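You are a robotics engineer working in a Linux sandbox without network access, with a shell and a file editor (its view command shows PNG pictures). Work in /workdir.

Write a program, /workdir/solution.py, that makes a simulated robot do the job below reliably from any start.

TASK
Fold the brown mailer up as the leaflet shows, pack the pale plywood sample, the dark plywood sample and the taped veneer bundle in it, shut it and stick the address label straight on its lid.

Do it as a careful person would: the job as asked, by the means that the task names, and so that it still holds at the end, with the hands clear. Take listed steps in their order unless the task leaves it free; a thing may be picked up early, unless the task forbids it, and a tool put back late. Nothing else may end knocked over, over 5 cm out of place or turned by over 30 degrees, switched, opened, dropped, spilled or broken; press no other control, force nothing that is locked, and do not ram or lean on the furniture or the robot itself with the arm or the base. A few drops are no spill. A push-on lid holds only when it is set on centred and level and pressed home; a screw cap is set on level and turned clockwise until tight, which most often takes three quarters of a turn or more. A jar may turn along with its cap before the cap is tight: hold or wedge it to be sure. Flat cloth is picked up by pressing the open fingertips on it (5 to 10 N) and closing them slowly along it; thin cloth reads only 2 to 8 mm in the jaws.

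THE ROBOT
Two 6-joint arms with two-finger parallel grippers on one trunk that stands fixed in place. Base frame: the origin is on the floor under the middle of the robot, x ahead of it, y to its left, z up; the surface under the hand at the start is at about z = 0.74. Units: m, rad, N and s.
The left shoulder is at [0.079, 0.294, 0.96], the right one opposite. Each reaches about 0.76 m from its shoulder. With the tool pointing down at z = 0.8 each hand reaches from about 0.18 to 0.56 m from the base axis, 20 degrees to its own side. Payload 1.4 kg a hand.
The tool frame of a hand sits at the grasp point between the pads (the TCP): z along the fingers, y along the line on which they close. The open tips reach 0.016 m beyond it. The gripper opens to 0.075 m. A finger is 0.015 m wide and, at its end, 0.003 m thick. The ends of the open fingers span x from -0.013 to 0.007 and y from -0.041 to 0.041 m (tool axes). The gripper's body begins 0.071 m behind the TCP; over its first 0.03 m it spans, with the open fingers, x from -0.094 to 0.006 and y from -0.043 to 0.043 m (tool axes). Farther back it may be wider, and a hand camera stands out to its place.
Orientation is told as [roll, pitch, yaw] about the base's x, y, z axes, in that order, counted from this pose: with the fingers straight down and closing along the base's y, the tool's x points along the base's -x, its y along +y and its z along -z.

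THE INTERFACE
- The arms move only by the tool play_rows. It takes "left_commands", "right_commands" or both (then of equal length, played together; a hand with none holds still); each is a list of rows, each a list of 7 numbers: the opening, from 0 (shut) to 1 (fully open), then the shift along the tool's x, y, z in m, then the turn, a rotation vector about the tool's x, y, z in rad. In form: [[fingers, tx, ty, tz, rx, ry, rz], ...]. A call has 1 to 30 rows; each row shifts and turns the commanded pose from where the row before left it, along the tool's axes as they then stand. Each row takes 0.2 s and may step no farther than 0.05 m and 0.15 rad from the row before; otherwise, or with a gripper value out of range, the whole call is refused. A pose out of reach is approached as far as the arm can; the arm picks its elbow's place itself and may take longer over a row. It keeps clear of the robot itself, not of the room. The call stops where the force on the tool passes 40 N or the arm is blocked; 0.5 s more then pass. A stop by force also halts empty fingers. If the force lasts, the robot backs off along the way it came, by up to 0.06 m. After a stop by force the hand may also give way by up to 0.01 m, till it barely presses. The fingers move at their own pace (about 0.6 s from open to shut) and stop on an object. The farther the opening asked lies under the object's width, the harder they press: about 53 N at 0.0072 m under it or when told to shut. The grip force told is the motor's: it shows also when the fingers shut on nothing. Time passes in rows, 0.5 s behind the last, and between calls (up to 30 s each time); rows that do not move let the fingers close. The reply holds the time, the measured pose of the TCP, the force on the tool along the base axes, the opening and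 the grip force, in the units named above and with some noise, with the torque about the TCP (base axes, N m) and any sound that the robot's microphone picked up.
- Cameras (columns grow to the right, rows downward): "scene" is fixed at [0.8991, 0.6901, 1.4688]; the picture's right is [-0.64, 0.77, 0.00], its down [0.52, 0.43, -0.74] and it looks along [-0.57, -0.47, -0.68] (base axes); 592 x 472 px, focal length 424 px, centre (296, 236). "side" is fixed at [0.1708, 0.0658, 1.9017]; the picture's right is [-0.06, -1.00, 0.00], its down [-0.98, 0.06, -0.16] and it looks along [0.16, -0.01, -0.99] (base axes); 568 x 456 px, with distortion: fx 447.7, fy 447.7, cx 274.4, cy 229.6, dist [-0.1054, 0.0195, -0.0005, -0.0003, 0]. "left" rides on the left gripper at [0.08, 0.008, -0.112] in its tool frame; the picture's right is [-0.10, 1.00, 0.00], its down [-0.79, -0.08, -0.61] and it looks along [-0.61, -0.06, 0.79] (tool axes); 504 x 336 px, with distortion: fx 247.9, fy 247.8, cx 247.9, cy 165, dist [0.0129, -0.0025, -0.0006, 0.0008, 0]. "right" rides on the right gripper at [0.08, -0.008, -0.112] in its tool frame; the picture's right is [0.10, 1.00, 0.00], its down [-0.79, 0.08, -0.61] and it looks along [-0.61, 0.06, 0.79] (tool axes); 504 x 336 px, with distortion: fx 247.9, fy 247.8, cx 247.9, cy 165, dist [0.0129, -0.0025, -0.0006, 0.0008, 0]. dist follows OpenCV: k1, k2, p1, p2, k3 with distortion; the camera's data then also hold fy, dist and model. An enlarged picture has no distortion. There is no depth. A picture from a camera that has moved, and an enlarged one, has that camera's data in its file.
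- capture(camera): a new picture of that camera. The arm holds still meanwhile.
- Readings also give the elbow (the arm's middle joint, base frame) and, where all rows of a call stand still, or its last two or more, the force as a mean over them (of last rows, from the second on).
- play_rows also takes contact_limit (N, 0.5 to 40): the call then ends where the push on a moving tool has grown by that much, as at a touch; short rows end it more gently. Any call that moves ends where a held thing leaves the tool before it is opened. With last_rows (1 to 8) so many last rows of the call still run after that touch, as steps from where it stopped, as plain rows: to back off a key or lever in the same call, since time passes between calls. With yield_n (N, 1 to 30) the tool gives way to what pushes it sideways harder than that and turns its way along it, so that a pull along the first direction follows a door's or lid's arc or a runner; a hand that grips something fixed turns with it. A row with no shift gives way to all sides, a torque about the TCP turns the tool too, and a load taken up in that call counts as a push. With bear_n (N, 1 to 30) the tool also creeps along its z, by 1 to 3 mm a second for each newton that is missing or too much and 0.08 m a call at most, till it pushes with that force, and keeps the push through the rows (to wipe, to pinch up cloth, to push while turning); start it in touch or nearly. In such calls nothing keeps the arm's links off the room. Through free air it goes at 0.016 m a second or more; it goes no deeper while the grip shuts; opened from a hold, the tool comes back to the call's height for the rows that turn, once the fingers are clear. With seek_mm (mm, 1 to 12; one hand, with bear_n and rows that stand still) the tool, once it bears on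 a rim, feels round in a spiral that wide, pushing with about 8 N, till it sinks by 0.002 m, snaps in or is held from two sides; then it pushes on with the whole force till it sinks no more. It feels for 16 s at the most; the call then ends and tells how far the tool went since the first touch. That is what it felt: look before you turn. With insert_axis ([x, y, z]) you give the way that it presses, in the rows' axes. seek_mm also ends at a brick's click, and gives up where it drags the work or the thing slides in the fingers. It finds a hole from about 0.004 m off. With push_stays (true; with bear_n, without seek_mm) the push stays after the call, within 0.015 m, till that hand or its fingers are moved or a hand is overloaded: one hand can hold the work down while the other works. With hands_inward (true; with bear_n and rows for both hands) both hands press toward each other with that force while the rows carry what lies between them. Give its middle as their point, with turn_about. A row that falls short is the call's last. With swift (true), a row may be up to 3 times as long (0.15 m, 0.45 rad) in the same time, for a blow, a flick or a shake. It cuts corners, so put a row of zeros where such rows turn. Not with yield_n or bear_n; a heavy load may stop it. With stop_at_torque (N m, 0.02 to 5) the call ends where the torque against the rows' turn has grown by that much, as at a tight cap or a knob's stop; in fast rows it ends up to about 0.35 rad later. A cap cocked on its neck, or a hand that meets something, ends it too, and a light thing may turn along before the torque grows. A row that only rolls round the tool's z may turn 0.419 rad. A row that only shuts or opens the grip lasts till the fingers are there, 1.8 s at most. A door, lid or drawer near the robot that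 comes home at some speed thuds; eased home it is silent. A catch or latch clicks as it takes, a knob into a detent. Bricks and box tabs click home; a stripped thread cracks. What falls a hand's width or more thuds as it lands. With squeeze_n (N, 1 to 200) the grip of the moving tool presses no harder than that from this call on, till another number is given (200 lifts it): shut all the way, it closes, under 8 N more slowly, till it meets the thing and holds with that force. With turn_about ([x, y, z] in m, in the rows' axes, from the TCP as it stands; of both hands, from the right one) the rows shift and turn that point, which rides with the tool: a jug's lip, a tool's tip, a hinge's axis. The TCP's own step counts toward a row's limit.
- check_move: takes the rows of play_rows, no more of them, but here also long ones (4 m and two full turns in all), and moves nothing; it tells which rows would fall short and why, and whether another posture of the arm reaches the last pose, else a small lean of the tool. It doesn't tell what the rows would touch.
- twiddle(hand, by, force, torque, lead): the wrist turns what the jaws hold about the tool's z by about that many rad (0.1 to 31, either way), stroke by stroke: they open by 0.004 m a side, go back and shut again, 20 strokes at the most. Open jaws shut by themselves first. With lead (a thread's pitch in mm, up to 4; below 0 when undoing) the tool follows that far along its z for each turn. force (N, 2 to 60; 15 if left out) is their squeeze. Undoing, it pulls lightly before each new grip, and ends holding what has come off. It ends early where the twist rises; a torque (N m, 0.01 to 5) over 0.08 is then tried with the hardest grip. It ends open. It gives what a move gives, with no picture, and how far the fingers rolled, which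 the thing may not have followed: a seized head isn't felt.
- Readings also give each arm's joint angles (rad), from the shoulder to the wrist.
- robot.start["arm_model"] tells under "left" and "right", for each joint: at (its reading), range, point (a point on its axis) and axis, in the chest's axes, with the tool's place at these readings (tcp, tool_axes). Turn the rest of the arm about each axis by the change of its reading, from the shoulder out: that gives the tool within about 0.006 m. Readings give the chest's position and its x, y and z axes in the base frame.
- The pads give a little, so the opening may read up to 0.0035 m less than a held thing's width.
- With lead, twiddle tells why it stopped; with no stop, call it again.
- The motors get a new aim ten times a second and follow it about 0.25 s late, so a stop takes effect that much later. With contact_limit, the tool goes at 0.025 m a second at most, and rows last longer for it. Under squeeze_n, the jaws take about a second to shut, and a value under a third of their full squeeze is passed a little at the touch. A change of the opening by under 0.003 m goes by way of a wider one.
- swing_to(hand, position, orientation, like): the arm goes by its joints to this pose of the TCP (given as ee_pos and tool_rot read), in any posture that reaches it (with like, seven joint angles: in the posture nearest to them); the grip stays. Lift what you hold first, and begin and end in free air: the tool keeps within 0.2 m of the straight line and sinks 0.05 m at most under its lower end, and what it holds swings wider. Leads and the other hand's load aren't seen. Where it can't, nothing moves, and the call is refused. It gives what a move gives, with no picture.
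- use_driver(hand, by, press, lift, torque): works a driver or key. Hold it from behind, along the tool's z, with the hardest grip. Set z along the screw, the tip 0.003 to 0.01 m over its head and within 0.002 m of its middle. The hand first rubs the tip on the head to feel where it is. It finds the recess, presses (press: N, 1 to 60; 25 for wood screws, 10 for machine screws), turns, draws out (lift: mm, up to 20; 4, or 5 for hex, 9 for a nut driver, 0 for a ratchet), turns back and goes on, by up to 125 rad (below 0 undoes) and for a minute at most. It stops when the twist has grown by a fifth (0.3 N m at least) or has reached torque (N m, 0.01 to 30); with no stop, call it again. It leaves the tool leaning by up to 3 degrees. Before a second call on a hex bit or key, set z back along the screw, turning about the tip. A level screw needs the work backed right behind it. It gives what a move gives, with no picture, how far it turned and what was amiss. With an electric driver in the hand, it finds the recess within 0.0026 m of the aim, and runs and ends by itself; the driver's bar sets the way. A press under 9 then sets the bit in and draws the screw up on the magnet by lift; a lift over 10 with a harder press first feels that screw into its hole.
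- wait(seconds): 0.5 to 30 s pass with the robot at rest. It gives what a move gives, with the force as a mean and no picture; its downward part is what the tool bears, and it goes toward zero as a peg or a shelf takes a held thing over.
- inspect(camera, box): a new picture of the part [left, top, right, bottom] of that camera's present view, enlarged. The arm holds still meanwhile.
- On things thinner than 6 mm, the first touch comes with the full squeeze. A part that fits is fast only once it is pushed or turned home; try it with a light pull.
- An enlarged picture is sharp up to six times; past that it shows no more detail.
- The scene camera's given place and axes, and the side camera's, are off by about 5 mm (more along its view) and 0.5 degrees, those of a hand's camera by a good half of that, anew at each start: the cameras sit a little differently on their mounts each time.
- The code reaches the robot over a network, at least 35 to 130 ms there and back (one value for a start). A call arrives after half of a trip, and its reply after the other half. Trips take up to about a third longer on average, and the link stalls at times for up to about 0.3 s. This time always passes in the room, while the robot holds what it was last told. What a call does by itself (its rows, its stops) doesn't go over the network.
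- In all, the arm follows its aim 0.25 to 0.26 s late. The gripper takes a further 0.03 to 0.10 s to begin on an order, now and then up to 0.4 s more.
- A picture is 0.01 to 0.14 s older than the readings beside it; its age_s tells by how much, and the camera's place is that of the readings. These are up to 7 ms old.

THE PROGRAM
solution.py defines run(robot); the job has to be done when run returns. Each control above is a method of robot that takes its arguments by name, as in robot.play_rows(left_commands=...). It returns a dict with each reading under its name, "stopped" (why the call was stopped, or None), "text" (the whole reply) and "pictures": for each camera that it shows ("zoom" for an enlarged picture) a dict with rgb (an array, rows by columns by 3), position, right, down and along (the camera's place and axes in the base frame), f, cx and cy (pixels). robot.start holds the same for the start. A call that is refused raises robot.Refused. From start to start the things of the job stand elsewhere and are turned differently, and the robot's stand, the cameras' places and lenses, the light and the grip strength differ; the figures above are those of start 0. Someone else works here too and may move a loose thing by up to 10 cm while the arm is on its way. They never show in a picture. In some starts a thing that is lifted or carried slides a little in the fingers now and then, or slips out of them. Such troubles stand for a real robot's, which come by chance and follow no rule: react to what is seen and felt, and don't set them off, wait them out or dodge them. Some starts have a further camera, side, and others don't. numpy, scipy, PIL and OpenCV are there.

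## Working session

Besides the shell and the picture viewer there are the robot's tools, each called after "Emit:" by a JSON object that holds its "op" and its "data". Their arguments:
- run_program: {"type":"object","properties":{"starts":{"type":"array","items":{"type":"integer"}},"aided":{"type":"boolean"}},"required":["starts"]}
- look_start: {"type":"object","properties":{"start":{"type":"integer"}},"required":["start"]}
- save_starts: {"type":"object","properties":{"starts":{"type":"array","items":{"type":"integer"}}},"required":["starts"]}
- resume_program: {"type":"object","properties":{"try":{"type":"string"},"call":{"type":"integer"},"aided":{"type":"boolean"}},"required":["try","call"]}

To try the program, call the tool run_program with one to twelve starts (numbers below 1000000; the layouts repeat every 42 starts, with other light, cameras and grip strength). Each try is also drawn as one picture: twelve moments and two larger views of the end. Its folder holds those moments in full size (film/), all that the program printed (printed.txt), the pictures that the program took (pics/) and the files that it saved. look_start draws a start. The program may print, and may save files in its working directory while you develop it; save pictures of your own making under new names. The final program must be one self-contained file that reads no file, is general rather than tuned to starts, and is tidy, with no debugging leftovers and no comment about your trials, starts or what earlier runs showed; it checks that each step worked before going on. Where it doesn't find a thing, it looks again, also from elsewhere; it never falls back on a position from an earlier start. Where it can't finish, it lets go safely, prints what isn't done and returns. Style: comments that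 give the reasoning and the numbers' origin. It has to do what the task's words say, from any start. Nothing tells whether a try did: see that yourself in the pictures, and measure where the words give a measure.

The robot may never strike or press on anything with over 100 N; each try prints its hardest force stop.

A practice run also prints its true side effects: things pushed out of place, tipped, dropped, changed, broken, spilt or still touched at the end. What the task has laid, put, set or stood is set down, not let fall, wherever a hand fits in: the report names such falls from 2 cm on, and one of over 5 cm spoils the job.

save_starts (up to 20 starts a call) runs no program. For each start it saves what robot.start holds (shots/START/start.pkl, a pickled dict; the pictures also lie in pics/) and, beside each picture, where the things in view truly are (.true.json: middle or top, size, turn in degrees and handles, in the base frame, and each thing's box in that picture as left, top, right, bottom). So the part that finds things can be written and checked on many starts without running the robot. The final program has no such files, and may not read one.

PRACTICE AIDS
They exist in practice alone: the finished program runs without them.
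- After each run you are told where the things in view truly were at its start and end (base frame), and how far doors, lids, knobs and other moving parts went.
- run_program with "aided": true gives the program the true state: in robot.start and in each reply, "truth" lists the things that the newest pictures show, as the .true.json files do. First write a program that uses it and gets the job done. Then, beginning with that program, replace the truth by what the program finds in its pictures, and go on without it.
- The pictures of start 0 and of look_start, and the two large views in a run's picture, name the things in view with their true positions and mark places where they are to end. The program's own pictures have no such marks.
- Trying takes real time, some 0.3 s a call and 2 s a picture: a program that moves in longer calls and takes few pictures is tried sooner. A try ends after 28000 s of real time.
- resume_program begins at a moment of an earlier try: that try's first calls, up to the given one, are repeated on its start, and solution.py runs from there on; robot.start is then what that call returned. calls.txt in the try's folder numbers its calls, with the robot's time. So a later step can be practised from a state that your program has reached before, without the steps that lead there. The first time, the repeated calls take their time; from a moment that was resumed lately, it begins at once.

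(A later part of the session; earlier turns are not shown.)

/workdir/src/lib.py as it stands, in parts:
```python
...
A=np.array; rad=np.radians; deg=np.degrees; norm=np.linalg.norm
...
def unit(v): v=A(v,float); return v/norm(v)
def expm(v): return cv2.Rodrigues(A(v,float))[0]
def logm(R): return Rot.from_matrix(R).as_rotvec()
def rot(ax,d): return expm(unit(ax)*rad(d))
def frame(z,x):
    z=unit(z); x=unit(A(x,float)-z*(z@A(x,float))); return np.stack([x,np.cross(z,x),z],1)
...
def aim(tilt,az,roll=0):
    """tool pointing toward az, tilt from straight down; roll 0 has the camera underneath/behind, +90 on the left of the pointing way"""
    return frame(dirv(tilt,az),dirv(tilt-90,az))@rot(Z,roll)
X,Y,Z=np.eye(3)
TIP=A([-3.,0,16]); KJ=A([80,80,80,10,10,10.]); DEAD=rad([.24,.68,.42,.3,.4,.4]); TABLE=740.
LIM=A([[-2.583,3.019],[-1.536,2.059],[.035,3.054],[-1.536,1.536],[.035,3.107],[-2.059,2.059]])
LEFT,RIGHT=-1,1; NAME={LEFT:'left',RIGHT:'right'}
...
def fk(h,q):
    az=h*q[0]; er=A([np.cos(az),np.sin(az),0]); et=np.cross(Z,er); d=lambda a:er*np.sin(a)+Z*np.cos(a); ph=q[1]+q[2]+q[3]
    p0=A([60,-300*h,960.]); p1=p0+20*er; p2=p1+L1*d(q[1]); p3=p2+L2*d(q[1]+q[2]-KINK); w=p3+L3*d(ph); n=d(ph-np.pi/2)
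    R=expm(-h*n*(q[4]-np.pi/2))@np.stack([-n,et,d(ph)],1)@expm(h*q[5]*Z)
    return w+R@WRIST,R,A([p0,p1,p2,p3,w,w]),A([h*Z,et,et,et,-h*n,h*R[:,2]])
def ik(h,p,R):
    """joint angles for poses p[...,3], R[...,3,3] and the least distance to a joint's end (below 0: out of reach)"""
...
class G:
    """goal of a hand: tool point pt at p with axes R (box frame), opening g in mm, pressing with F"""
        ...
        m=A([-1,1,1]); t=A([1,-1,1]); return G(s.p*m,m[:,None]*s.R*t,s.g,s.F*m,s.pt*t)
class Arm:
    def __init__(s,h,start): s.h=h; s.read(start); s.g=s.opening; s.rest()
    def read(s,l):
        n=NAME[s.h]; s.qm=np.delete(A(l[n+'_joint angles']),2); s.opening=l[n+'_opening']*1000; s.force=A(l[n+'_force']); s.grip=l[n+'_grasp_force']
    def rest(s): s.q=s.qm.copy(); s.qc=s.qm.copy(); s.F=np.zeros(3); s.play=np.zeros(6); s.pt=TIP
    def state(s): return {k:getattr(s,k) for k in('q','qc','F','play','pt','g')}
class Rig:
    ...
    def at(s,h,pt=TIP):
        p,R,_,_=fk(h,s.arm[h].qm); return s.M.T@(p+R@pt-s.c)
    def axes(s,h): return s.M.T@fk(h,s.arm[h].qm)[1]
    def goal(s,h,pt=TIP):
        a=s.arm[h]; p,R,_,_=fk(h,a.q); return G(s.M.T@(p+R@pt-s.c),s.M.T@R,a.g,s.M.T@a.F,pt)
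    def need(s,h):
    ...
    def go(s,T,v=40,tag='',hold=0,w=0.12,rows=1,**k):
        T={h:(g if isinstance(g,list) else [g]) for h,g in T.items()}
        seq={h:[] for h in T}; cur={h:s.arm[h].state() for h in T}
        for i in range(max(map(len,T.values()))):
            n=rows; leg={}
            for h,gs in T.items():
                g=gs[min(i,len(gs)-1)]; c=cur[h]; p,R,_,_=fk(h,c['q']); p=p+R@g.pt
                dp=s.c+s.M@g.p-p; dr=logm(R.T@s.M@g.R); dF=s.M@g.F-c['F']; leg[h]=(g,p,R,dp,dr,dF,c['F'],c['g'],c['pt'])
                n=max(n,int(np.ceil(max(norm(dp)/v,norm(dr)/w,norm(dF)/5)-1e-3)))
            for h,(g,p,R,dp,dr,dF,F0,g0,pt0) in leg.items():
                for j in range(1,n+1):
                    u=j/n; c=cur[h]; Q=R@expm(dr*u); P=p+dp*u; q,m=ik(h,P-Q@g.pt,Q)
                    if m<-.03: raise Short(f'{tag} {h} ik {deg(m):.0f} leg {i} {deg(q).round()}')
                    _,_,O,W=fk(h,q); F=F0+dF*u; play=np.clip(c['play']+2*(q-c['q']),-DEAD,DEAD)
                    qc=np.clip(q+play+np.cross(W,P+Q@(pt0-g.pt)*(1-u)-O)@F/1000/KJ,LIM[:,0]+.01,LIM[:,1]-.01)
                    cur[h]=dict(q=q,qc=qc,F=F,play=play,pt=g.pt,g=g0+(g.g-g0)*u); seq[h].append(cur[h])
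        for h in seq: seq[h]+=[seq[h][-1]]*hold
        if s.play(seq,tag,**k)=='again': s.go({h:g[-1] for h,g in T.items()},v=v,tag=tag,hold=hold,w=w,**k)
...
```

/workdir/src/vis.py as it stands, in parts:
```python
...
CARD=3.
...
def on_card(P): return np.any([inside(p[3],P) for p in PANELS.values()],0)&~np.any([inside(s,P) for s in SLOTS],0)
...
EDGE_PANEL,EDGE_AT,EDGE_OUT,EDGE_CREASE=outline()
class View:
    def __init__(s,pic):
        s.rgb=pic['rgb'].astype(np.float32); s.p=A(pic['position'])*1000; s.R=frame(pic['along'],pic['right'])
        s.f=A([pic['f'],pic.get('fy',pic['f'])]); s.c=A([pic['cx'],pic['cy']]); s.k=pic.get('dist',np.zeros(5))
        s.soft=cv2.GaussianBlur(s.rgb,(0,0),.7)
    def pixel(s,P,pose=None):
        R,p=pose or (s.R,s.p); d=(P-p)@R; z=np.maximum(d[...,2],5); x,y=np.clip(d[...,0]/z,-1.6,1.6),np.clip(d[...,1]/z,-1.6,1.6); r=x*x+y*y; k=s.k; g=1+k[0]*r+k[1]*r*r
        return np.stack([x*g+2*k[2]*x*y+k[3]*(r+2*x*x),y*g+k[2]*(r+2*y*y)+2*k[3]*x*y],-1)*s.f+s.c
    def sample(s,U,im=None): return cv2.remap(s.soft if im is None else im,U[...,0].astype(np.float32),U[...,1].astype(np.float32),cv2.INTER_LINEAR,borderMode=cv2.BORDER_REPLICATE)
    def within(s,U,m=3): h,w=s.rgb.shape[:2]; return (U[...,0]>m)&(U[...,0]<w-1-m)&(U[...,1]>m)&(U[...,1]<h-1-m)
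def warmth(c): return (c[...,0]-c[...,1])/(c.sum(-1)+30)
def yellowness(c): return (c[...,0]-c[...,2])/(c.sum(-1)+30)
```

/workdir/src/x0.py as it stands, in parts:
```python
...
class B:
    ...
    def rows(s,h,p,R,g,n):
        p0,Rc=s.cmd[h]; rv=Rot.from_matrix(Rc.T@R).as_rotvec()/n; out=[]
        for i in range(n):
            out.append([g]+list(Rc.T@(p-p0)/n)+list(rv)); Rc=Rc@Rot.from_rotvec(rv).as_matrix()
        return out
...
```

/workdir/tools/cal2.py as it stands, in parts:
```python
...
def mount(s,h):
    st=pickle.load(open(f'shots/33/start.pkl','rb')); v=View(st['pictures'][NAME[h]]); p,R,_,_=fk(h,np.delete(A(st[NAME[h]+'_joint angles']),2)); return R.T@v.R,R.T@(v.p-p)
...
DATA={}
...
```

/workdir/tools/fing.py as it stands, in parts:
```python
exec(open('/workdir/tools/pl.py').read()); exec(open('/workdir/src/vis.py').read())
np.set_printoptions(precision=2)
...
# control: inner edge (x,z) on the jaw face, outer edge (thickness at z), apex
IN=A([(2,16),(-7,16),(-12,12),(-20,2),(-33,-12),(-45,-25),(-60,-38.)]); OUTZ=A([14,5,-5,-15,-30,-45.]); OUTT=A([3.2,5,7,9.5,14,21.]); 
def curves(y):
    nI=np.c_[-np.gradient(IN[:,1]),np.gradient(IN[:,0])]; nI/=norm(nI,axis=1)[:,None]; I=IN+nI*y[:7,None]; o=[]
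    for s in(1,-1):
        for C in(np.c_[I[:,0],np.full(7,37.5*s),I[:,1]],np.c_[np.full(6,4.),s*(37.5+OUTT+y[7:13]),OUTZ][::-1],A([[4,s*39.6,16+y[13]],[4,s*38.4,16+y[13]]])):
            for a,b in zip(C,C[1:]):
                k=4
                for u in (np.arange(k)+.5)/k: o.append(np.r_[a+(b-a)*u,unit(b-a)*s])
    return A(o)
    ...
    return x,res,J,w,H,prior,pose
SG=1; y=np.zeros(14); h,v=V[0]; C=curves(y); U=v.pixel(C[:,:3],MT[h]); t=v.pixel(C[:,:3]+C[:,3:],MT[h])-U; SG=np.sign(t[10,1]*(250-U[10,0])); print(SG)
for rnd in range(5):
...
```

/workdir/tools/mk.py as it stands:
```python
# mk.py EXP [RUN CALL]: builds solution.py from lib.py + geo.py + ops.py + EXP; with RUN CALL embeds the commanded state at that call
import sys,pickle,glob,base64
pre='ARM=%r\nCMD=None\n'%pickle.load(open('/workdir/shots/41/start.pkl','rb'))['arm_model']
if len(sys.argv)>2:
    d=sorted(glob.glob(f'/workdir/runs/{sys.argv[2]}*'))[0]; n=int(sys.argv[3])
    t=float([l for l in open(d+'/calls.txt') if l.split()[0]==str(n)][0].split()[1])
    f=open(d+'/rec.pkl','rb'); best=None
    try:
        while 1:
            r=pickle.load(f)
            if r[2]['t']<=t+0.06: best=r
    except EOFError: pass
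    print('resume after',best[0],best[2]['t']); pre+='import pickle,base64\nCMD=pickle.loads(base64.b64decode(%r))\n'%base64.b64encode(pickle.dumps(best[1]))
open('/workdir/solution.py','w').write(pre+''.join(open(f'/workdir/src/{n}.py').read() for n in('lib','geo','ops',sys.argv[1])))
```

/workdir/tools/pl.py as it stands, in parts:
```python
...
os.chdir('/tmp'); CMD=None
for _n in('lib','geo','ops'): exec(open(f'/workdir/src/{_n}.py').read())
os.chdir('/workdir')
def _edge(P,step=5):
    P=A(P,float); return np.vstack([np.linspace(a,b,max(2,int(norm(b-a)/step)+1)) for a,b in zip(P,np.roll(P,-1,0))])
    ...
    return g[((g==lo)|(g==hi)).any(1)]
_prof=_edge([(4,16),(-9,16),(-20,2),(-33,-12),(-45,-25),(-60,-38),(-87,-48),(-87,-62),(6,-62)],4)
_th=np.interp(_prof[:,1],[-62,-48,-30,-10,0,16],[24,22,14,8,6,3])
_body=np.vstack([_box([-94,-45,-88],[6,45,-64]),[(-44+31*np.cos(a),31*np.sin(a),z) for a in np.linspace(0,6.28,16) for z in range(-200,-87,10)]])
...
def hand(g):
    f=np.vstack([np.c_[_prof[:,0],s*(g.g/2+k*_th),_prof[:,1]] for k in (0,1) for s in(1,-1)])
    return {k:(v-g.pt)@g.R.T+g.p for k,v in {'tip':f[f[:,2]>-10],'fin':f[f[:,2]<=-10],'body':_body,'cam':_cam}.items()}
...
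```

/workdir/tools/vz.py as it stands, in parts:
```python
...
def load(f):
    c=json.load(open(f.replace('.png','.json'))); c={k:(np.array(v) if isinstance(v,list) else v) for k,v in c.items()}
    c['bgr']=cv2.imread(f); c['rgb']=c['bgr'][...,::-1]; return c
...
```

View /workdir/view/s.png

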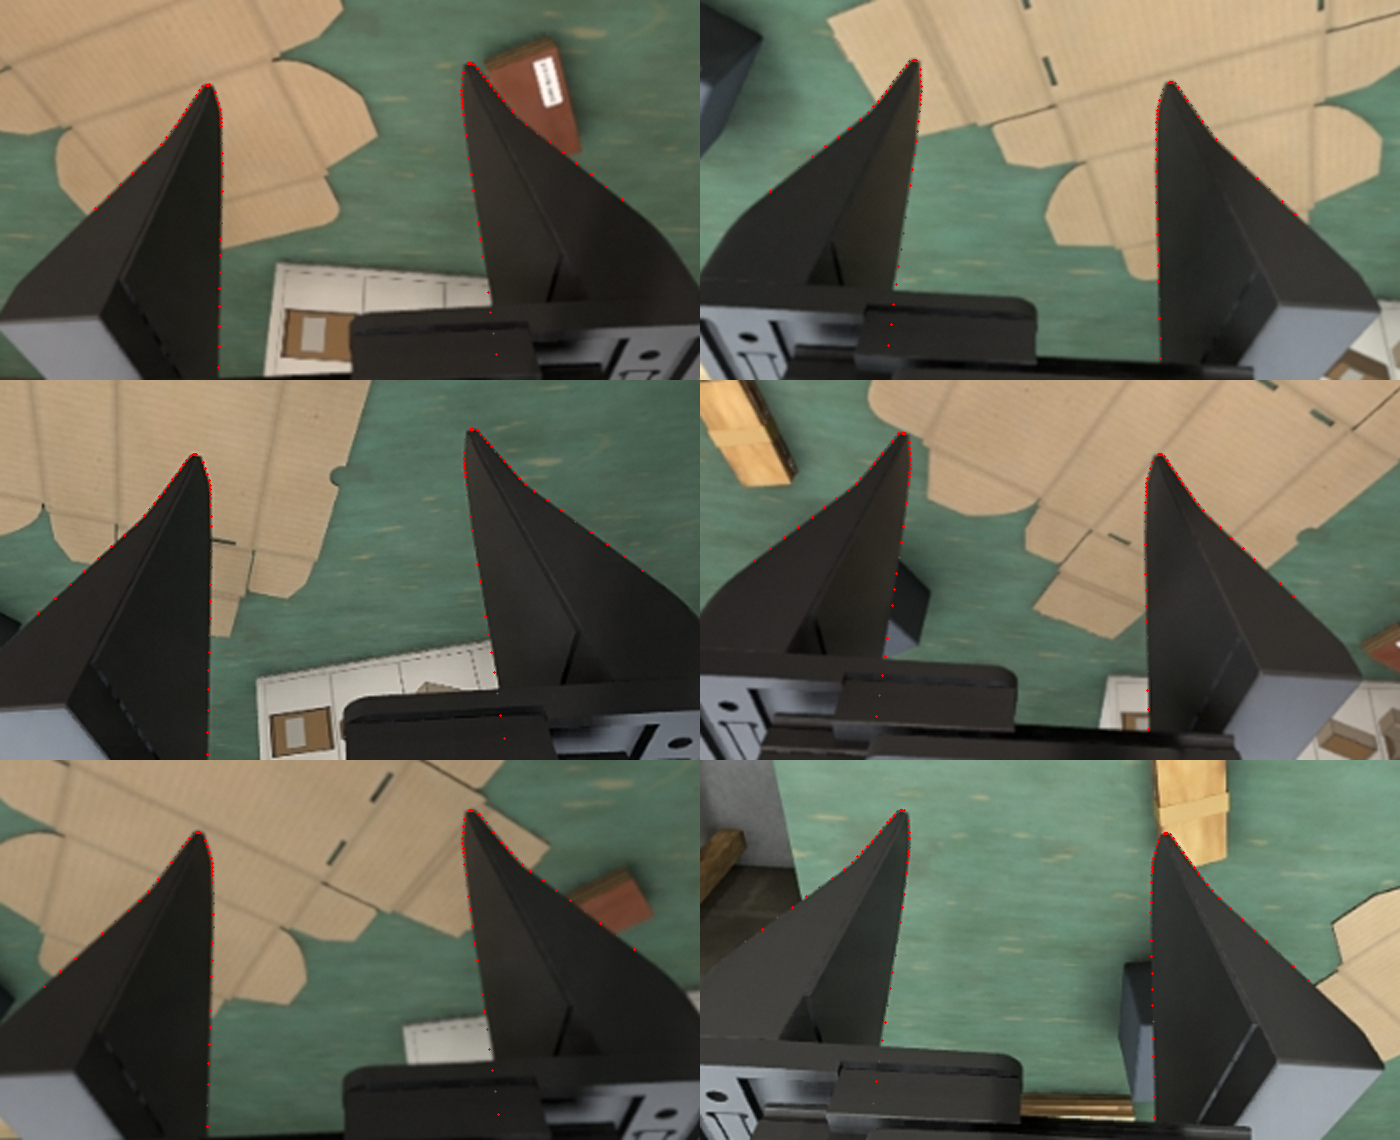

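```bash
cd /workdir; sed -i 's/np.full(6,4.)/np.full(6,6.8)/; s/\[\[4,s\*39.6,16+y\[13\]\],\[4,s\*38.4,16+y\[13\]\]\]/[[6.2,s*39.4,16+y[13]],[6.2,s*38.2,16+y[13]]]/; s/IN=A(\[(2,16),(-7,16),(-12,12),(-20,2),(-33,-12),(-45,-25),(-60,-38.)\])/IN=A([(4.8,14),(-3.5,14.2),(-7.2,10.7),(-15.8,1.3),(-26.4,-15),(-36.7,-30.2),(-44,-40.)])/; s/OUTT=A(\[3.2,5,7,9.5,14,21.\])/OUTT=A([2.44,4.15,5.83,7.92,14.39,20.64])/; s/y=np.zeros(14); h,v/y=np.zeros(14); y[13]=-2.2; h,v/' tools/fing.py; python3 tools/fing.py | tail -13
python3 - <<'EOF'
exec(open('/workdir/tools/cal2.py').read().split('def model')[0])
for (s,h),(Rm,pm,L) in DATA.items():
    if s not in(33,117): continue
    dq=deg(A([d['dq'] for d in L])); pl=A([d['play'] for d in L]); g=A([d['g'] for d in L]); print(s,h,'mean',dq.mean(0),'sd',dq.std(0))
    for j in range(6):
        X_=np.c_[np.ones(len(L)),pl[:,j],g[:,j]]; c=np.linalg.lstsq(X_,dq[:,j],rcond=1e-3)[0]; print('    ',j,c,round((dq[:,j]-X_@c).std(),2),'g',g[:,j].mean().round(1))
EOF
```

```text
[ 0.52  0.3  -0.28 -0.17 -0.36 -0.07  0.17 -0.74 -0.48 -0.5  -0.65 -0.74 -0.73 -2.72] [ 0.1 89. ] 
  [-0.03 -0.   -0.01] [-0.82  0.09 -0.57] [0.13 0.09 0.13] [2.39 1.55 3.  ]
[ 0.55  0.33 -0.28 -0.16 -0.36 -0.06  0.17 -0.8  -0.49 -0.52 -0.68 -0.78 -0.76 -2.78] [ 0.1 89. ] 
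  [-0.03 -0.   -0.01] [-0.84  0.09 -0.62] [0.13 0.09 0.13] [2.4  1.55 3.  ]
[[4.8, 13.5], [-3.4, 13.9], [-7.4, 10.9], [-15.9, 1.4], [-26.7, -14.8], [-36.7, -30.2], [-43.9, -40.1]] [ 14.   5.  -5. -15. -30. -45.] [ 1.64  3.66  5.31  7.24 13.61 19.88] 13.223054647196896
33 -1 [ 0.09 -0.02 -0.03] [ 2.41  2.24 -1.94] [0.11 0.11 0.09]
33 1 [0.05 0.05 0.1 ] [ 0.24 -2.97  0.67] [0.13 0.08 0.12]
75 -1 [-0.23  0.02  0.18] [-0.93 -0.95 -1.97] [0.08 0.06 0.03]
75 1 [ 0.07 -0.14 -0.05] [-5.82 -0.39  4.63] [0.07 0.11 0.08]
117 -1 [-0.26  0.1   0.14] [ 0.42 -3.12  0.03] [0.16 0.14 0.08]
117 1 [ 0.07 -0.04 -0.21] [ 3.33 -0.41 -2.3 ] [0.57 0.15 0.67]
159 -1 [-0.28 -0.1   0.02] [ 3.38  3.72 -7.26] [0.07 0.09 0.16]
159 1 [ 0.    0.17 -0.  ] [ 0.07  1.96 -1.68] [0.17 0.09 0.32]
33 -1 mean [ 0.02  0.13 -0.18  0.2  -0.05  0.11] sd [0.15 0.24 0.4  0.38 0.15 0.18]
     0 [0.01 0.07 0.  ] 0.13 g 0.0
     1 [-0.52 -0.02  0.07] 0.2 g 8.9
     2 [-0.87  0.09  0.15] 0.39 g 4.7
     3 [ 0.1  -0.02  0.24] 0.37 g 0.4
     4 [-0.06  0.05  0.12] 0.15 g 0.0
     5 [0.11 0.09 0.  ] 0.16 g 0.0
33 1 mean [ 0.02  0.12 -0.17  0.24  0.05 -0.05] sd [0.18 0.23 0.33 0.27 0.17 0.19]
     0 [-0.    0.12  0.  ] 0.14 g 0.0
     1 [ 0.24  0.07 -0.02] 0.22 g 7.9
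     2 [-1.09  0.05  0.2 ] 0.32 g 4.6
     3 [ 0.26  0.07 -0.04] 0.25 g 0.4
     4 [-0.06  0.08  0.82] 0.11 g 0.1
     5 [-0.04  0.08 -0.  ] 0.17 g 0.0
117 -1 mean [ 0.01  0.01 -0.04  0.2  -0.07  0.05] sd [0.16 0.22 0.42 0.32 0.18 0.2 ]
     0 [0.   0.08 0.  ] 0.14 g 0.0
     1 [-0.23  0.02  0.03] 0.21 g 8.9
     2 [-1.07  0.12  0.22] 0.41 g 4.7
     3 [0.01 0.05 0.47] 0.29 g 0.4
     4 [-0.08  0.08  0.16] 0.16 g 0.0
     5 [0.05 0.1  0.  ] 0.18 g 0.0
117 1 mean [-0.01  0.1  -0.05  0.16  0.06 -0.05] sd [0.15 0.27 0.27 0.37 0.15 0.22]
     0 [-0.03  0.09  0.  ] 0.13 g 0.0
     1 [-0.24  0.09  0.04] 0.23 g 7.9
     2 [ 0.7  -0.02 -0.16] 0.27 g 4.6
     3 [-0.23  0.07  1.06] 0.26 g 0.4
     4 [-0.01  0.1   0.47] 0.12 g 0.1
     5 [-0.03  0.12  0.  ] 0.18 g -0.0
```

```bash
cd /workdir; python3 - <<'EOF'
s=open('src/lib.py').read()
s=s.replace("TIP=A([-3.,0,16])","TIP=A([2.,0,15])")
s=s.replace('''class Arm:
    def __init__(s,h,start): s.h=h; s.read(start); s.g=s.opening; s.rest()
''','''def mount(h): return frame([-.609,h*.0597,.791],[h*.0975,.9952,0]),A([80,-8.*h,-111.6])
def weight(O,W,hand):
    """torque of the arm's own weight about each joint, N m"""
    c=A([O[0],(O[1]+O[2])/2,(O[2]+O[3])/2,O[4],O[4],hand]); m=A([0,1.2,1,.5,0,.9])*.00981
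    M=np.cumsum(m[::-1])[::-1]; lever=np.cumsum((c*m[:,None])[::-1],0)[::-1]-O*M[:,None]
    return lever[:,0]*W[:,1]-lever[:,1]*W[:,0]
# spread of the hidden errors: joint zeros, joint give per N m, joint play, link lengths, base tilt, base shift, camera turn, camera shift
SPREAD=np.r_[rad([2,1.5,1.5,2.5,1.5,4]),0,.001,.001,.005,.005,0,rad([.06]*6),[2]*5,rad([.5,.5]),12,12,4,rad([.25]*3),3,3,3]
USUAL=np.r_[[0]*6,0,.0009,.0005,.005,.005,0,rad([-.13,-.04,-.01,0,-.07,-.04]),[0]*16]
def true_pose(h,q,play,cal):
    p,R,O,W=fk(h,q); p,R,O,W=fk(h,q+cal[:6]+cal[6:12]*weight(O,W,p+R@[-44,0,-90.])+cal[12:18]*play/DEAD)
    d=O[1:5]-O[:4]; p=p+cal[18:22]@(d/norm(d,axis=1)[:,None])+cal[22]*W[1]; Q=expm([cal[23],cal[24],0])
    return O[0]+Q@(p-O[0])+cal[25:28],Q@R
def true_camera(h,q,play,cal):
    p,R=true_pose(h,q,play,cal); Rm,pm=mount(h); return R@expm(cal[28:31])@Rm,p+R@(pm+cal[31:34])
class Arm:
    def __init__(s,h,start): s.h=h; s.cal=USUAL.copy(); s.read(start); s.g=s.opening; s.rest()
    def pose(s,q): return true_pose(s.h,q,s.play,s.cal)
    def solve(s,p,R,q):
        """joint readings that truly put the tool at p, R; q is a posture near by"""
        for _ in range(2):
            pt,Rt=s.pose(q); pn,Rn,_,_=fk(s.h,q); q,m=ik(s.h,p+pn-pt,R@Rt.T@Rn)
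        return q,m
''')
s=s.replace("p,R,_,_=fk(h,s.arm[h].qm); return s.M.T@(p+R@pt-s.c)","p,R=s.arm[h].pose(s.arm[h].qm); return s.M.T@(p+R@pt-s.c)")
s=s.replace("return s.M.T@fk(h,s.arm[h].qm)[1]","return s.M.T@s.arm[h].pose(s.arm[h].qm)[1]")
s=s.replace("a=s.arm[h]; p,R,_,_=fk(h,a.q); return G(","a=s.arm[h]; p,R=a.pose(a.q); return G(")
s=s.replace("p,R,_,_=fk(h,c['q']); p=p+R@g.pt","p,R=s.arm[h].pose(c['q']); p=p+R@g.pt")
s=s.replace("q,m=ik(h,P-Q@g.pt,Q)","q,m=s.arm[h].solve(P-Q@g.pt,Q,c['q'])")
s=s.replace("for k in('q','qc','F','play','pt','g')}","for k in('q','qc','F','play','pt','g','cal')}")
s=s.replace("cur[h]=dict(q=q,","cur[h]=dict(q=q,")
open('src/lib.py','w').write(s)
s=open('tools/pl.py').read()
s=s.replace("for _n in('lib','geo','ops')","for _n in('lib','geo','vis','ops')")
s=s.replace("_prof=_edge([(4,16),(-9,16),(-20,2),(-33,-12),(-45,-25),(-60,-38),(-87,-48),(-87,-62),(6,-62)],4)","_prof=_edge([(7,15),(-3,15),(-7,11.5),(-15.2,2),(-26,-14.2),(-36,-29.6),(-43,-39.5),(-87,-48),(-87,-62),(7,-62)],4)")
s=s.replace("[-62,-48,-30,-10,0,16],[24,22,14,8,6,3]","[-62,-44,-29,-14,-4,5,15],[24,20,13.6,7.3,5.4,3.8,2.5]")
open('tools/pl.py','w').write(s)
s=open('tools/mk.py').read().replace("('lib','geo','ops',","('lib','geo','vis','ops',").replace("pre='ARM=%r\\nCMD=None\\n'%pickle.load(open('/workdir/shots/41/start.pkl','rb'))['arm_model']","pre='CMD=None\\nCALS=%r\\n'%({k:{h:c.tolist() for h,c in v.items()} for k,v in pickle.load(open('/workdir/tools/cals.pkl','rb')).items()},)")
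open('tools/mk.py','w').write(s)
import pickle; pickle.dump({},open('tools/cals.pkl','wb'))
EOF
cat > tools/design.py <<'EOF'
exec(open('/workdir/tools/pl.py').read())
rng=np.random.default_rng(1); st=pickle.load(open('shots/0/start.pkl','rb')); v=View(st['pictures']['right']); h=RIGHT
poses=[]
for s in range(42):
    import json
    m=[t for f in('scene','side','left','right') if os.path.exists(f'shots/{s}/pics/000_{f}.true.json') for t in json.load(open(f'shots/{s}/pics/000_{f}.true.json'))['things'] if t['name']=='brown mailer'][0]; poses.append((m['centre'][0]*1000,m['centre'][1]*1000,m['yaw']))
poses=A(poses); np.save('tools/poses.npy',poses)
act=SPREAD>0
def jac(f):
    R0,p0=f(USUAL); return np.stack([np.r_[logm(R@R0.T),p-p0]/1e-3 for e in np.eye(len(USUAL))[act] for R,p in [f(USUAL+e*SPREAD*1e-3)]],1)
def rand(zr,tr,xr,yr):
    while 1:
        g=G([rng.uniform(*xr),rng.uniform(*yr),TABLE+rng.uniform(*zr)],aim(rng.uniform(*tr),rng.uniform(-60,150),rng.uniform(-150,150)),75); q,m=ik(h,g.p-g.R@TIP,g.R)
        if m>.15: return g,q
mask=np.zeros((336,504),np.uint8); cv2.fillPoly(mask,[A([(185,125),(195,250),(305,250),(310,135),(450,270),(440,336),(70,336),(50,250)])],1)
cut=~EDGE_CREASE
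def info(q,P):
    R,p=true_camera(h,q,np.zeros(6),USUAL); M=rot(Z,P[2]); E=EDGE_AT[cut]@M.T+[P[0],P[1],TABLE]; O=EDGE_OUT[cut]@M.T
    U=v.pixel(E,(R,p)); ok=v.within(U)&((E-p)@R[:,2]>30); ok[ok]=mask[U[ok,1].astype(int),U[ok,0].astype(int)]==0
    if ok.sum()<90: return np.zeros((6,6))
    E,O,U=E[ok],O[ok],U[ok]; t=v.pixel(E+np.cross(Z,O),(R,p))-U; n=t[:,::-1]*[1,-1]/norm(t,axis=1)[:,None]
    J=np.stack([((v.pixel(E,(expm(e[:3]*1e-4)@R,p+e[3:]*1e-4))-U)*n).sum(1)/1e-4 for e in np.eye(6)],1); H=J.T@J*.6
    return np.linalg.inv(np.linalg.inv(H+1e-6*np.eye(6))+np.diag(A([.001]*3+[.3]*3)**2))
work=[rand((0,90),(0,55),(260,560),(-250,120))[1] for _ in range(60)]
Jw=np.vstack([jac(lambda c:(lambda p,R:(R,p+R@TIP))(*true_pose(h,q,np.zeros(6),c)))[3:] for q in work]); Wm=Jw.T@Jw/len(work)
L=[poses[i]*[1,k,k]-[0,0,90*(1-k)] for i in range(0,42,3) for k in(1,-1)]; C=[]
while len(C)<400:
    g,q=rand((105,230),(0,58),(250,500),(-250,130)); H=np.vstack(list(hand(g).values()))
    if H[:,2].min()<TABLE+105 or H[:,0].max()>520 or H[:,0].min()<190 or H[:,1].max()>190: continue
    I=[info(q,P) for P in L]
    if np.mean([i.any() for i in I])<.85: continue
    J=jac(lambda c:true_camera(h,q,np.zeros(6),c)); C.append((q,A([J.T@i@J for i in I]),g))
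HH=np.tile(np.eye(act.sum()),(len(L),1,1)); HH[:,-3:,-3:]+=np.eye(3)*50; pick=[]
def score(H): return np.einsum('lij,ji->l',np.linalg.inv(H),Wm)
for k in range(10):
    i=np.argmin([score(HH+c[1]).mean() for c in C]); HH=HH+C[i][1]; pick.append(i); print(k,np.sqrt(score(HH).mean()).round(2),np.sqrt(score(HH).max()).round(2),C[i][2].p-[0,0,740])
Q=[C[i][0] for i in pick[:9]]; import itertools
park=A([-.2,.2,1.3,1.5,1.57,0]); D=lambda a,b:np.abs(a-b).max()
best=min(itertools.permutations(range(9)),key=lambda o:D(park,Q[o[0]])+sum(D(Q[a],Q[b]) for a,b in zip(o,o[1:]))+D(park,Q[o[-1]]))
Q=[Q[i] for i in best]; print([q.round(2).tolist() for q in Q])
for a,b in zip([park]+Q,Q+[park]):
    H=np.vstack([np.vstack(list(hand(G(p+R@TIP,R,75)).values())) for u in np.linspace(0,1,9) for p,R,_,_ in [fk(h,a+(b-a)*u)]]); print(H.min(0)-[0,0,740],H.max(0)-[0,0,740],D(a,b).round(2))
EOF
time python3 tools/design.py
```

```text
0 4.93 5.23 [487.  -78.4 131.4]
1 2.81 3.15 [ 397.2 -176.4  154. ]
2 1.93 2.12 [ 331.9 -247.2  146.9]
3 1.52 1.6 [344.9  70.7 125.2]
4 1.25 1.34 [ 319.8 -219.8  220.1]
5 1.06 1.15 [287.1 -95.5 161.9]
6 0.95 1.02 [440.6 -73.6 137.2]
7 0.87 0.95 [445.6  74.4 114.6]
8 0.82 0.91 [390.    8.2 144.9]
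9 0.77 0.84 [288.  -47.6 136.4]
[[-0.1, 0.35, 1.84, 1.1, 1.04, -0.32], [0.07, -0.38, 2.24, 0.76, 1.08, -0.61], [0.34, -0.22, 2.79, -0.41, 1.3, -1.46], [1.01, 0.29, 2.25, -0.19, 2.0, -1.45], [0.68, 0.45, 1.86, 0.32, 1.86, -1.55], [0.74, 0.98, 0.82, 1.1, 1.25, -1.14], [1.03, 0.49, 1.62, 1.25, 2.02, -0.27], [0.96, 0.95, 0.82, 1.37, 1.92, 1.13], [0.28, 0.27, 2.29, -0.13, 1.18, 1.81]]
[ 242.5 -435.8  125.8] [ 454.3 -212.9  520.2] 0.54
[ 197.6 -377.4  125.8] [ 441.3 -163.6  433.7] 0.73
[ 197.6 -359.3  120.4] [ 425.8 -128.1  433.7] 1.17
[ 192.7 -332.1  114.4] [438.8  87.9 311.2] 0.7
[ 192.7 -178.   110.1] [517.   87.9 316.9] 0.51
[ 322.  -178.   101.9] [524.2 145.3 342. ] 1.04
[ 206.3 -138.2  108.8] [508.1 145.3 350.4] 0.87
[ 182.6 -138.2  117.8] [422.1 146.1 355.5] 1.4
[ 213.1 -252.7   93.8] [517.6 146.1 351.8] 1.5
[ 242.5 -435.8  110.3] [530.4 -54.9 520.2] 1.81
real	0m43.602s
user	0m43.592s
sys	0m0.168s
```

```bash
cd /workdir; python3 - <<'EOF'
exec(open('/workdir/tools/pl.py').read())
np.set_printoptions(precision=3)
poses=np.load('tools/poses.npy'); rows=[]
g=np.stack(np.meshgrid(np.arange(-300,300,8.),np.arange(-200,380,8.)),-1).reshape(-1,2)
on=np.all([on_card(g+d) for d in([0,0],[15,0],[-15,0],[0,15],[0,-15])],0); off=~np.any([on_card(g+d) for d in([0,0],[25,0],[-25,0],[0,25],[0,-25])],0)
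for s in list(range(44))+[84,85]:
    st=pickle.load(open(f'shots/{s}/start.pkl','rb')); P=poses[s%42]; W=np.c_[g,0*g[:,0]]@rot(Z,P[2]).T+[P[0],P[1],740]
    for cam,pic in st['pictures'].items():
        v=View(pic); U=v.pixel(W); ok=v.within(U); c=v.sample(U[None])[0]; w=warmth(c); sat=(c.max(1)-c.min(1))/(c.max(1)+5)
        a=ok&on&(w>-.02)&(sat>.15)&(c.max(1)>80); b=ok&off&(w<-.04)
        if a.sum()>100 and b.sum()>100: rows.append(np.r_[s,np.median(c[a],0),np.median(c[b],0),np.median(w[a]),np.median(yellowness(c[a])),np.median(w[b]),np.median(yellowness(c[b])),np.percentile(w[b],90)])
r=A(rows); print(len(r)); np.set_printoptions(precision=2); print(np.percentile(r[:,1:],[0,3,50,97,100],axis=0))
EOF
```

```text
184
[[122.25 104.24  81.42  58.62  75.56  62.34   0.01   0.06  -0.11  -0.07  -0.08]
 [169.2  143.99 110.74  81.61 101.71  82.48   0.03   0.1   -0.09  -0.03  -0.07]
 [198.18 169.82 132.49  97.83 122.73 100.15   0.05   0.13  -0.07  -0.01  -0.06]
 [243.99 211.91 168.19 125.91 156.14 129.4    0.08   0.16  -0.05   0.02  -0.04]
 [254.61 233.99 185.07 148.49 176.24 147.84   0.1    0.18  -0.04   0.04  -0.04]]
```

```bash
cd /workdir; python3 - <<'EOF'
s=open('src/vis.py').read().split('class View')[0]
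s+='''GREEN=A([98,123,100.])
class View:
    def __init__(s,pic):
        rgb=pic['rgb'].astype(np.float32); s.p=A(pic['position'])*1000; s.R=frame(pic['along'],pic['right'])
        s.f=A([pic['f'],pic.get('fy',pic['f'])]); s.c=A([pic['cx'],pic['cy']]); s.k=pic.get('dist',np.zeros(5))
        c=rgb[::4,::4].reshape(-1,3); c=c[(c[:,1]>1.1*c[:,0])&(c[:,1]>1.05*c[:,2])&(c[:,1]>45)]
        s.rgb=rgb*(GREEN/np.median(c,0) if len(c)>150 else np.ones(3)).astype(np.float32); s.soft=cv2.GaussianBlur(s.rgb,(0,0),.7)
        s.spread=np.r_[[rad(.5)]*3,5,5,5]
    def pixel(s,P,pose=None):
        R,p=pose or (s.R,s.p); d=(P-p)@R; z=np.maximum(d[...,2],5); x,y=np.clip(d[...,0]/z,-1.6,1.6),np.clip(d[...,1]/z,-1.6,1.6); r=x*x+y*y; k=s.k; g=1+k[0]*r+k[1]*r*r
        return np.stack([x*g+2*k[2]*x*y+k[3]*(r+2*x*x),y*g+k[2]*(r+2*y*y)+2*k[3]*x*y],-1)*s.f+s.c
    def sample(s,U,im=None): return cv2.remap(s.soft if im is None else im,U[...,0].astype(np.float32),U[...,1].astype(np.float32),cv2.INTER_LINEAR,borderMode=cv2.BORDER_REPLICATE)
    def within(s,U,m=3): h,w=s.rgb.shape[:2]; return (U[...,0]>m)&(U[...,0]<w-1-m)&(U[...,1]>m)&(U[...,1]<h-1-m)
    def moved(s,x): return expm(x[:3])@s.R,s.p+x[3:]
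    def across(s,U,n,L):
        """colours on lines across edge points U, in half pixels: offsets, the fall of red there, and the colours 3 px before and behind"""
        o=np.arange(-L-3,L+3.1,.5); W=U[:,None]+o[:,None]*n[:,None]; C=s.sample(W)
        return o[6:-6],C[:,4:-8]-C[:,8:-4],C[:,:-12],C[:,12:],s.within(W[:,6:-6])
def warmth(c): return (c[...,0]-c[...,1])/(c.sum(-1)+30)
def yellowness(c): return (c[...,0]-c[...,2])/(c.sum(-1)+30)
def is_card(c): return (warmth(c)>.01)&(yellowness(c)>.065)&(c[...,0]>70)
def is_table(c): return (warmth(c)<-.04)&(c[...,1]>1.08*c[...,2])
def normals(v,P,T,out,pose):
    U=v.pixel(P,pose); t=v.pixel(P+T,pose)-U; n=t[:,::-1]*[1,-1]/np.maximum(norm(t,axis=1),1e-6)[:,None]
    return U,n*np.sign(((v.pixel(P+out,pose)-U)*n).sum(1))[:,None]
def peaks(o,g,ok,L,least):
    """where on each line the step g is strongest, nearer ones preferred, and which lines have a step at all"""
    sc=np.where(ok,g,0)*np.exp(-.5*(o/L)**2); j=np.clip(sc.argmax(1),1,len(o)-2); i=np.arange(len(j)); a,b,c=g[i,j-1],g[i,j],g[i,j+1]
    return o[j]+.5*np.clip(.5*(a-c)/np.minimum(a-2*b+c,-1e-6),-1,1),sc[i,j]>least
def settle(res,x,prior,scale,rounds=4):
    """robust least squares; prior is the information on x about 0. Gives x, the residuals and the information that they add"""
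    step=1e-3/np.sqrt(np.diag(prior)); r=res(x); J=np.stack([(res(x+e*h)-r)/h for e,h in zip(np.eye(len(x)),step)],1); dx=0*x
    for _ in range(rounds):
        w=.25/(1+((r+J@dx)/scale)**2)**1.5/scale**2; H=J.T@(J*w[:,None]); dx=-np.linalg.solve(H+prior,J.T@(w*r)+prior@x)
    return x+dx,r+J@dx,H
def placed(pose): return rot(Z,pose[2]),A([pose[0],pose[1],TABLE])
def flat_edges(v,P,O,pose,L):
    U,n=normals(v,P,np.cross(Z,O),O,pose); o,fall,a,b,ok=v.across(U,n,L)
    d,good=peaks(o,fall[...,0]/(a[...,0]+20),ok&is_card(a)&(is_table(b)|(is_card(b)&(L<5))),L,.06)
    return good,(U+d[:,None]*n)[good],n[good]
def sight(v,pose,prior,L=32):
    """where the camera must be to see the flat blank as it does: the change of its pose, the information on that, and the edge points that fit"""
    M,c=placed(pose); P=(EDGE_AT[~EDGE_CREASE]+CARD*Z)@M.T+c; O=EDGE_OUT[~EDGE_CREASE]@M.T; x=np.zeros(6)
    for l in[l for l in(32,32,24,16,10,6,4,3,3) if l<=L]:
        good,E,n=flat_edges(v,P,O,v.moved(x),l)
        x,r,H=settle(lambda x:((v.pixel(P[good],v.moved(x))-E)*n).sum(1),x,prior,max(.5,l/4))
    return x,H,int((abs(r)<.7).sum())
def find_flat(views):
    """pose of the flat blank: its shape is slid and turned over the pictures laid on the table, then fitted to the edges"""
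    px=5; g=np.stack(np.meshgrid(np.arange(-100,1000,px),np.arange(-650,650,px),[TABLE],indexing='ij'),-1)[:,:,0]; votes=0
    for v in views: U=v.pixel(g); c=v.sample(U); votes=votes+(is_card(c)*1.-is_table(c))*(v.within(U)&((g-v.p)@v.R[:,2]>50))
    t=np.stack(np.meshgrid(*[np.arange(-350,351,px)]*2,indexing='ij'),-1); shape=on_card(t.reshape(-1,2)*1.).reshape(t.shape[:2]).astype(np.float32)
    shape=2*shape-cv2.dilate(shape,np.ones((13,13))); mid=len(t)//2; best=[]
    for yaw in range(0,360,3):
        m=cv2.matchTemplate(np.clip(votes,-1,1).astype(np.float32),cv2.warpAffine(shape,cv2.getRotationMatrix2D((mid,mid),yaw,1),shape.shape),cv2.TM_CCORR)
        i,j=np.unravel_index(m.argmax(),m.shape); best.append((m.max()/np.abs(shape).sum(),*g[i+mid,j+mid,:2],(yaw+270)%360-270))
    score,*pose=max(best); pose=A(pose,float); x=np.zeros(3+6*len(views)); prior=np.diag(1/np.concatenate([[20,20,5]]+[v.spread for v in views])**2)
    def points(x): M,c=placed(pose+x[:3]); return (EDGE_AT[~EDGE_CREASE]+CARD*Z)@M.T+c,EDGE_OUT[~EDGE_CREASE]@M.T
    for L in(24,16,10,6,4,3):
        found=[flat_edges(v,*points(x),v.moved(d),L) for v,d in zip(views,x[3:].reshape(-1,6))]
        def res(x): P=points(x)[0]; return np.concatenate([((v.pixel(P[k],v.moved(d))-E)*n).sum(1) for v,d,(k,E,n) in zip(views,x[3:].reshape(-1,6),found)])
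        x,r,_=settle(res,x,prior,max(.5,L/4))
    return pose+x[:3],score,int((abs(r)<.7).sum())
def finger_outline():
    """points, directions and outward sides of the open fingers' outline as the hand's camera sees it (tool frame)"""
    rows=[]
    for s in(1,-1):
        face=[(x,37.5*s,z) for x,z in((5.5,14.1),(-2.7,14.5),(-6.7,11.5),(-15.2,2),(-26,-14.2),(-36,-29.6))]
        back=[(7.5,(37.5+t)*s,z) for t,z in((1.6,14.6),(3.7,5.6),(5.3,-4.4),(7.2,-14.4),(13.6,-29.4),(19.9,-44.4))]
        for line,out in((face,(0,-s,0)),(back,(0,s,0)),([(6.9,39.4*s,13.8),(6.9,38.2*s,13.8)],(1,0,1))):
            rows+=[np.r_[a+(b-a)*u,unit(b-a),out] for a,b in zip(A(line),A(line)[1:]) for u in(.125,.375,.625,.875)]
    return np.split(A(rows),3,1)
FINGER_AT,FINGER_DIR,FINGER_OUT=finger_outline()
def seat(v,h):
    """how the camera sits on its mount, from the open fingers' outline, and the information on that"""
    Rm,pm=mount(h); pose=lambda x:(expm(x[:3])@Rm,pm+x[3:]); x=np.zeros(6)
    for L in(16,10,6,3,3):
        U,n=normals(v,FINGER_AT,FINGER_DIR,FINGER_OUT,pose(x)); o,fall,a,b,_=v.across(U,n,L)
        d,good=peaks(o,-fall.mean(-1),(is_card(b)|is_table(b))&(b.max(-1)>1.4*a.max(-1)),L,7); E=(U+d[:,None]*n)[good]
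        x,r,H=settle(lambda x:((v.pixel(FINGER_AT[good],pose(x))-E)*n[good]).sum(1),x,np.diag(1/SPREAD[28:]**2),max(.7,L/4))
    return x,H,int((abs(r)<.7).sum())
def read_joints(v,h): Rm,pm=mount(h); R=v.R@Rm.T; return ik(h,v.p-R@pm,R)[0]
def camera_slopes(h,q,play,cal):
    """the camera's true pose, and how it turns and shifts with each hidden error"""
    R,p=true_camera(h,q,play,cal); step=[true_camera(h,q,play,cal+e*1e-3) for e in np.diag(SPREAD)]
    return R,p,np.stack([np.r_[logm(a@R.T),b-p]/1e-3 for a,b in step],1)
def learn(arm,v,pose):
    """one picture of the flat blank improves the arm's hidden errors (a Kalman step, in units of their spread); False if it doesn't fit"""
    q=read_joints(v,arm.h); v.R,v.p,J=camera_slopes(arm.h,q,arm.play,arm.cal); noise=np.diag(np.r_[[.001]*3,[.3]*3]**2); C=J@arm.doubt@J.T+noise
    x,H,n=sight(v,pose,np.linalg.inv(C)); odd=x@np.linalg.solve(C,x); log('  learn',n,round(odd),deg(x[:3]),x[3:])
    if n<60 or odd>40: return False
    R,p=v.moved(x); W=np.linalg.inv(np.eye(6)+H@noise)@H; x=np.linalg.solve(H+1e-9*np.linalg.inv(C),(H+np.linalg.inv(C))@x); info=np.linalg.inv(arm.doubt)+J.T@W@J; g=J.T@W@x
    m,Hm,k=seat(v,arm.h)
    if k>50: D=np.diag(SPREAD)[28:]; info=info+D.T@Hm@D/4; g=g+D.T@Hm@(m-arm.cal[28:])/4
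    arm.doubt=np.linalg.inv(info); arm.cal=arm.cal+SPREAD*(arm.doubt@g); v.R,v.p=R,p
    return True
'''
open('src/vis.py','w').write(s)
s=open('src/lib.py').read()
s=s.replace("s.cal=USUAL.copy();","s.cal=USUAL.copy(); s.doubt=np.eye(len(USUAL));")
open('src/lib.py','w').write(s)
EOF
cat > tools/t1.py <<'EOF'
exec(open('/workdir/tools/pl.py').read())
log=print; poses=np.load('tools/poses.npy')
for s in list(range(0,44)):
    st=pickle.load(open(f'shots/{s}/start.pkl','rb')); V=[]
    for cam,pic in st['pictures'].items():
        if cam=='side': continue
        v=View(pic); V.append(v)
        if cam!='scene': v.spread=np.r_[[rad(3)]*3,10,10,5]
    t=time.time(); p,sc,n=find_flat(V); d=p-poses[s%42]; d[2]=(d[2]+180)%360-180; print(s,d,round(sc,2),n,end=' | ' if s%3<2 else '\n')
print(time.time()-t)
for s in(33,117):
    D=pickle.load(open(f'runs/035_start{s}/cal.pkl','rb'))
    for h in NAME:
        a=type('a',(),{})(); a.h=h; a.cal=USUAL.copy(); a.doubt=np.eye(len(USUAL)); L=[d for d in D if d[0]==NAME[h]]
        for d in L[::2]+L[1::4]: a.play=d[3][h]['play']; t=time.time(); learn(a,View(d[1]),poses[33])
        print(time.time()-t,deg(a.cal[:6]),a.cal[18:23],a.cal[25:28],a.cal[31:])
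        log=lambda *a:0
EOF
python3 tools/t1.py
```

```text
0 [-0.6 -4.1 -0.5] 0.84 1000 | 1 [-2.5  2.8 -0.2] 0.81 1045 | 2 [ 2.4 -5.7  0.1] 0.84 870
3 [3.2 3.7 0.4] 0.86 1073 | 4 [-3.2 -3.9 -0.9] 0.79 868 | 5 [-4.3  3.2 -0.1] 0.81 1076
6 [ 0.9 -2.3  0.2] 0.85 775 | 7 [-1.   1.3 -0.5] 0.88 1137 | 8 [ 0.8 -3.1 -0.1] 0.87 1147
9 [-1.3 -4.9  0.4] 0.91 1217 | 10 [-1.9 -6.9  0.1] 0.84 1146 | 11 [ 2.5 12.2 -0.1] 0.86 891
12 [ 6.8 11.3 -0.5] 0.87 1020 | 13 [ 1.2 -2.9 -0.7] 0.77 744 | 14 [-0.1  5.   0.4] 0.79 892
15 [-2.3  0.3 -0.5] 0.78 760 | 16 [-1.6 -4.  -0.8] 0.88 920 | 17 [ 3.5  8.  -0.2] 0.77 646
18 [ 3.7 -4.7 -0.1] 0.87 1093 | 19 [-0.4 -0.6  0.2] 0.81 1039 | 20 [ 1.2 -1.3  0.1] 0.82 685
21 [-0.3  4.3 -0.1] 0.81 1155 | 22 [-6.3  7.8  0.2] 0.88 1192 | 23 [ 2.5 -5.1  0.3] 0.77 873
24 [ 4.7  1.4 -0.4] 0.78 1025 | 25 [-0.4 -3.7  0. ] 0.82 847 | 26 [ 5.5  1.1 -0.1] 0.84 758
27 [-1.5  0.  -0.1] 0.81 916 | 28 [ 2.1 -0.4  0.5] 0.81 795 | 29 [-10.8  -1.9   0.8] 0.76 848
30 [4.  1.4 0.1] 0.75 1026 | 31 [ -1.4 -11.9   0.2] 0.89 801 | 32 [ 0.   8.1 -0.1] 0.72 760
33 [ 2.4 -0.1  0.1] 0.83 789 | 34 [ 5.1 -8.2  0.5] 0.8 1015 | 35 [-1.8  1.8 -0.1] 0.9 1157
36 [ 3.5 -5.3  0.1] 0.79 848 | 37 [ 8.   0.5 -0.1] 0.68 660 | 38 [ 1.5 -2.   0.1] 0.8 1044
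39 [ 4.9 -4.2  0.1] 0.87 1108 | 40 [ 1.8 -3.8  0.1] 0.87 805 | 41 [ 2.8 -0.9  0. ] 0.85 1085
42 [-7.4  4.   0. ] 0.88 1002 | 43 [ 7.2  2.7 -1.1] 0.86 846 | 1.0242128372192383
  learn 186 0 [-0.1  0.1 -0.2] [-1.1  6.2  4.4]
  learn 209 2 [ 0.   0.2 -0. ] [ 0.4 -0.7  0.3]
  learn 301 2 [ 0.1  0.1 -0. ] [-1.1 -0.3 -0.4]
  learn 268 1 [0.1 0.1 0. ] [-0.3 -0.3  0.2]
  learn 150 0 [-0.1  0.   0. ] [-0.3 -0.2 -0.1]
  learn 256 1 [ 0.1  0.1 -0. ] [ 0.1 -0.7  0.3]
  learn 187 2 [-0.1  0.   0. ] [0.2 0.1 0.3]
  learn 248 1 [ 0.1  0.  -0. ] [ 0.5 -0.4  0.2]
  learn 310 2 [0.1 0.1 0. ] [ 0.5  0.2 -0.3]
  learn 211 1 [-0. -0.  0.] [ 0.8 -0.4  0.1]
  learn 284 1 [-0.  0.  0.] [-0.2  0.   0.1]
  learn 199 1 [0.1 0.  0. ] [ 0.1  0.1 -0.1]
  learn 263 1 [ 0.1 -0.1 -0. ] [ 0.2 -0.1  0.1]
  learn 277 1 [ 0.  -0.   0.1] [-0.   0.1  0.2]
  learn 100 0 [-0.  0. -0.] [-0.  -0.1  0. ]
  learn 290 1 [-0.  0. -0.] [-0.1 -0.2  0.1]
  learn 285 3 [-0.  -0.1 -0. ] [ 0.4 -0.3  0.3]
0.06574511528015137 [ 0.4 -0.3  0.2  0.9 -0.2  0.3] [ 0.7  1.8  1.   0.8 -0.1] [ 4.1  6.5 -0.7] [ 2.9  2.5 -0.9]
0.06581592559814453 [-0.4 -0.5 -0.4 -2.2  0.1  4.8] [0.5 1.7 1.1 1.3 1.3] [-16.1  -3.6  -0.5] [ 0.9 -2.7  1.2]
0.07761454582214355 [ 0.4 -0.3  0.1  0.7 -0.1  0.2] [1.1 0.8 1.4 0.1 0.9] [ 3.8  5.5 -0. ] [ 1.  -4.2  1. ]
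0.06482863426208496 [-0.4 -0.4 -0.3 -2.2  0.1  4.5] [0.1 1.1 2.2 0.7 1.7] [-16.1  -4.1   0.2] [ 4.4 -0.  -1.7]
```

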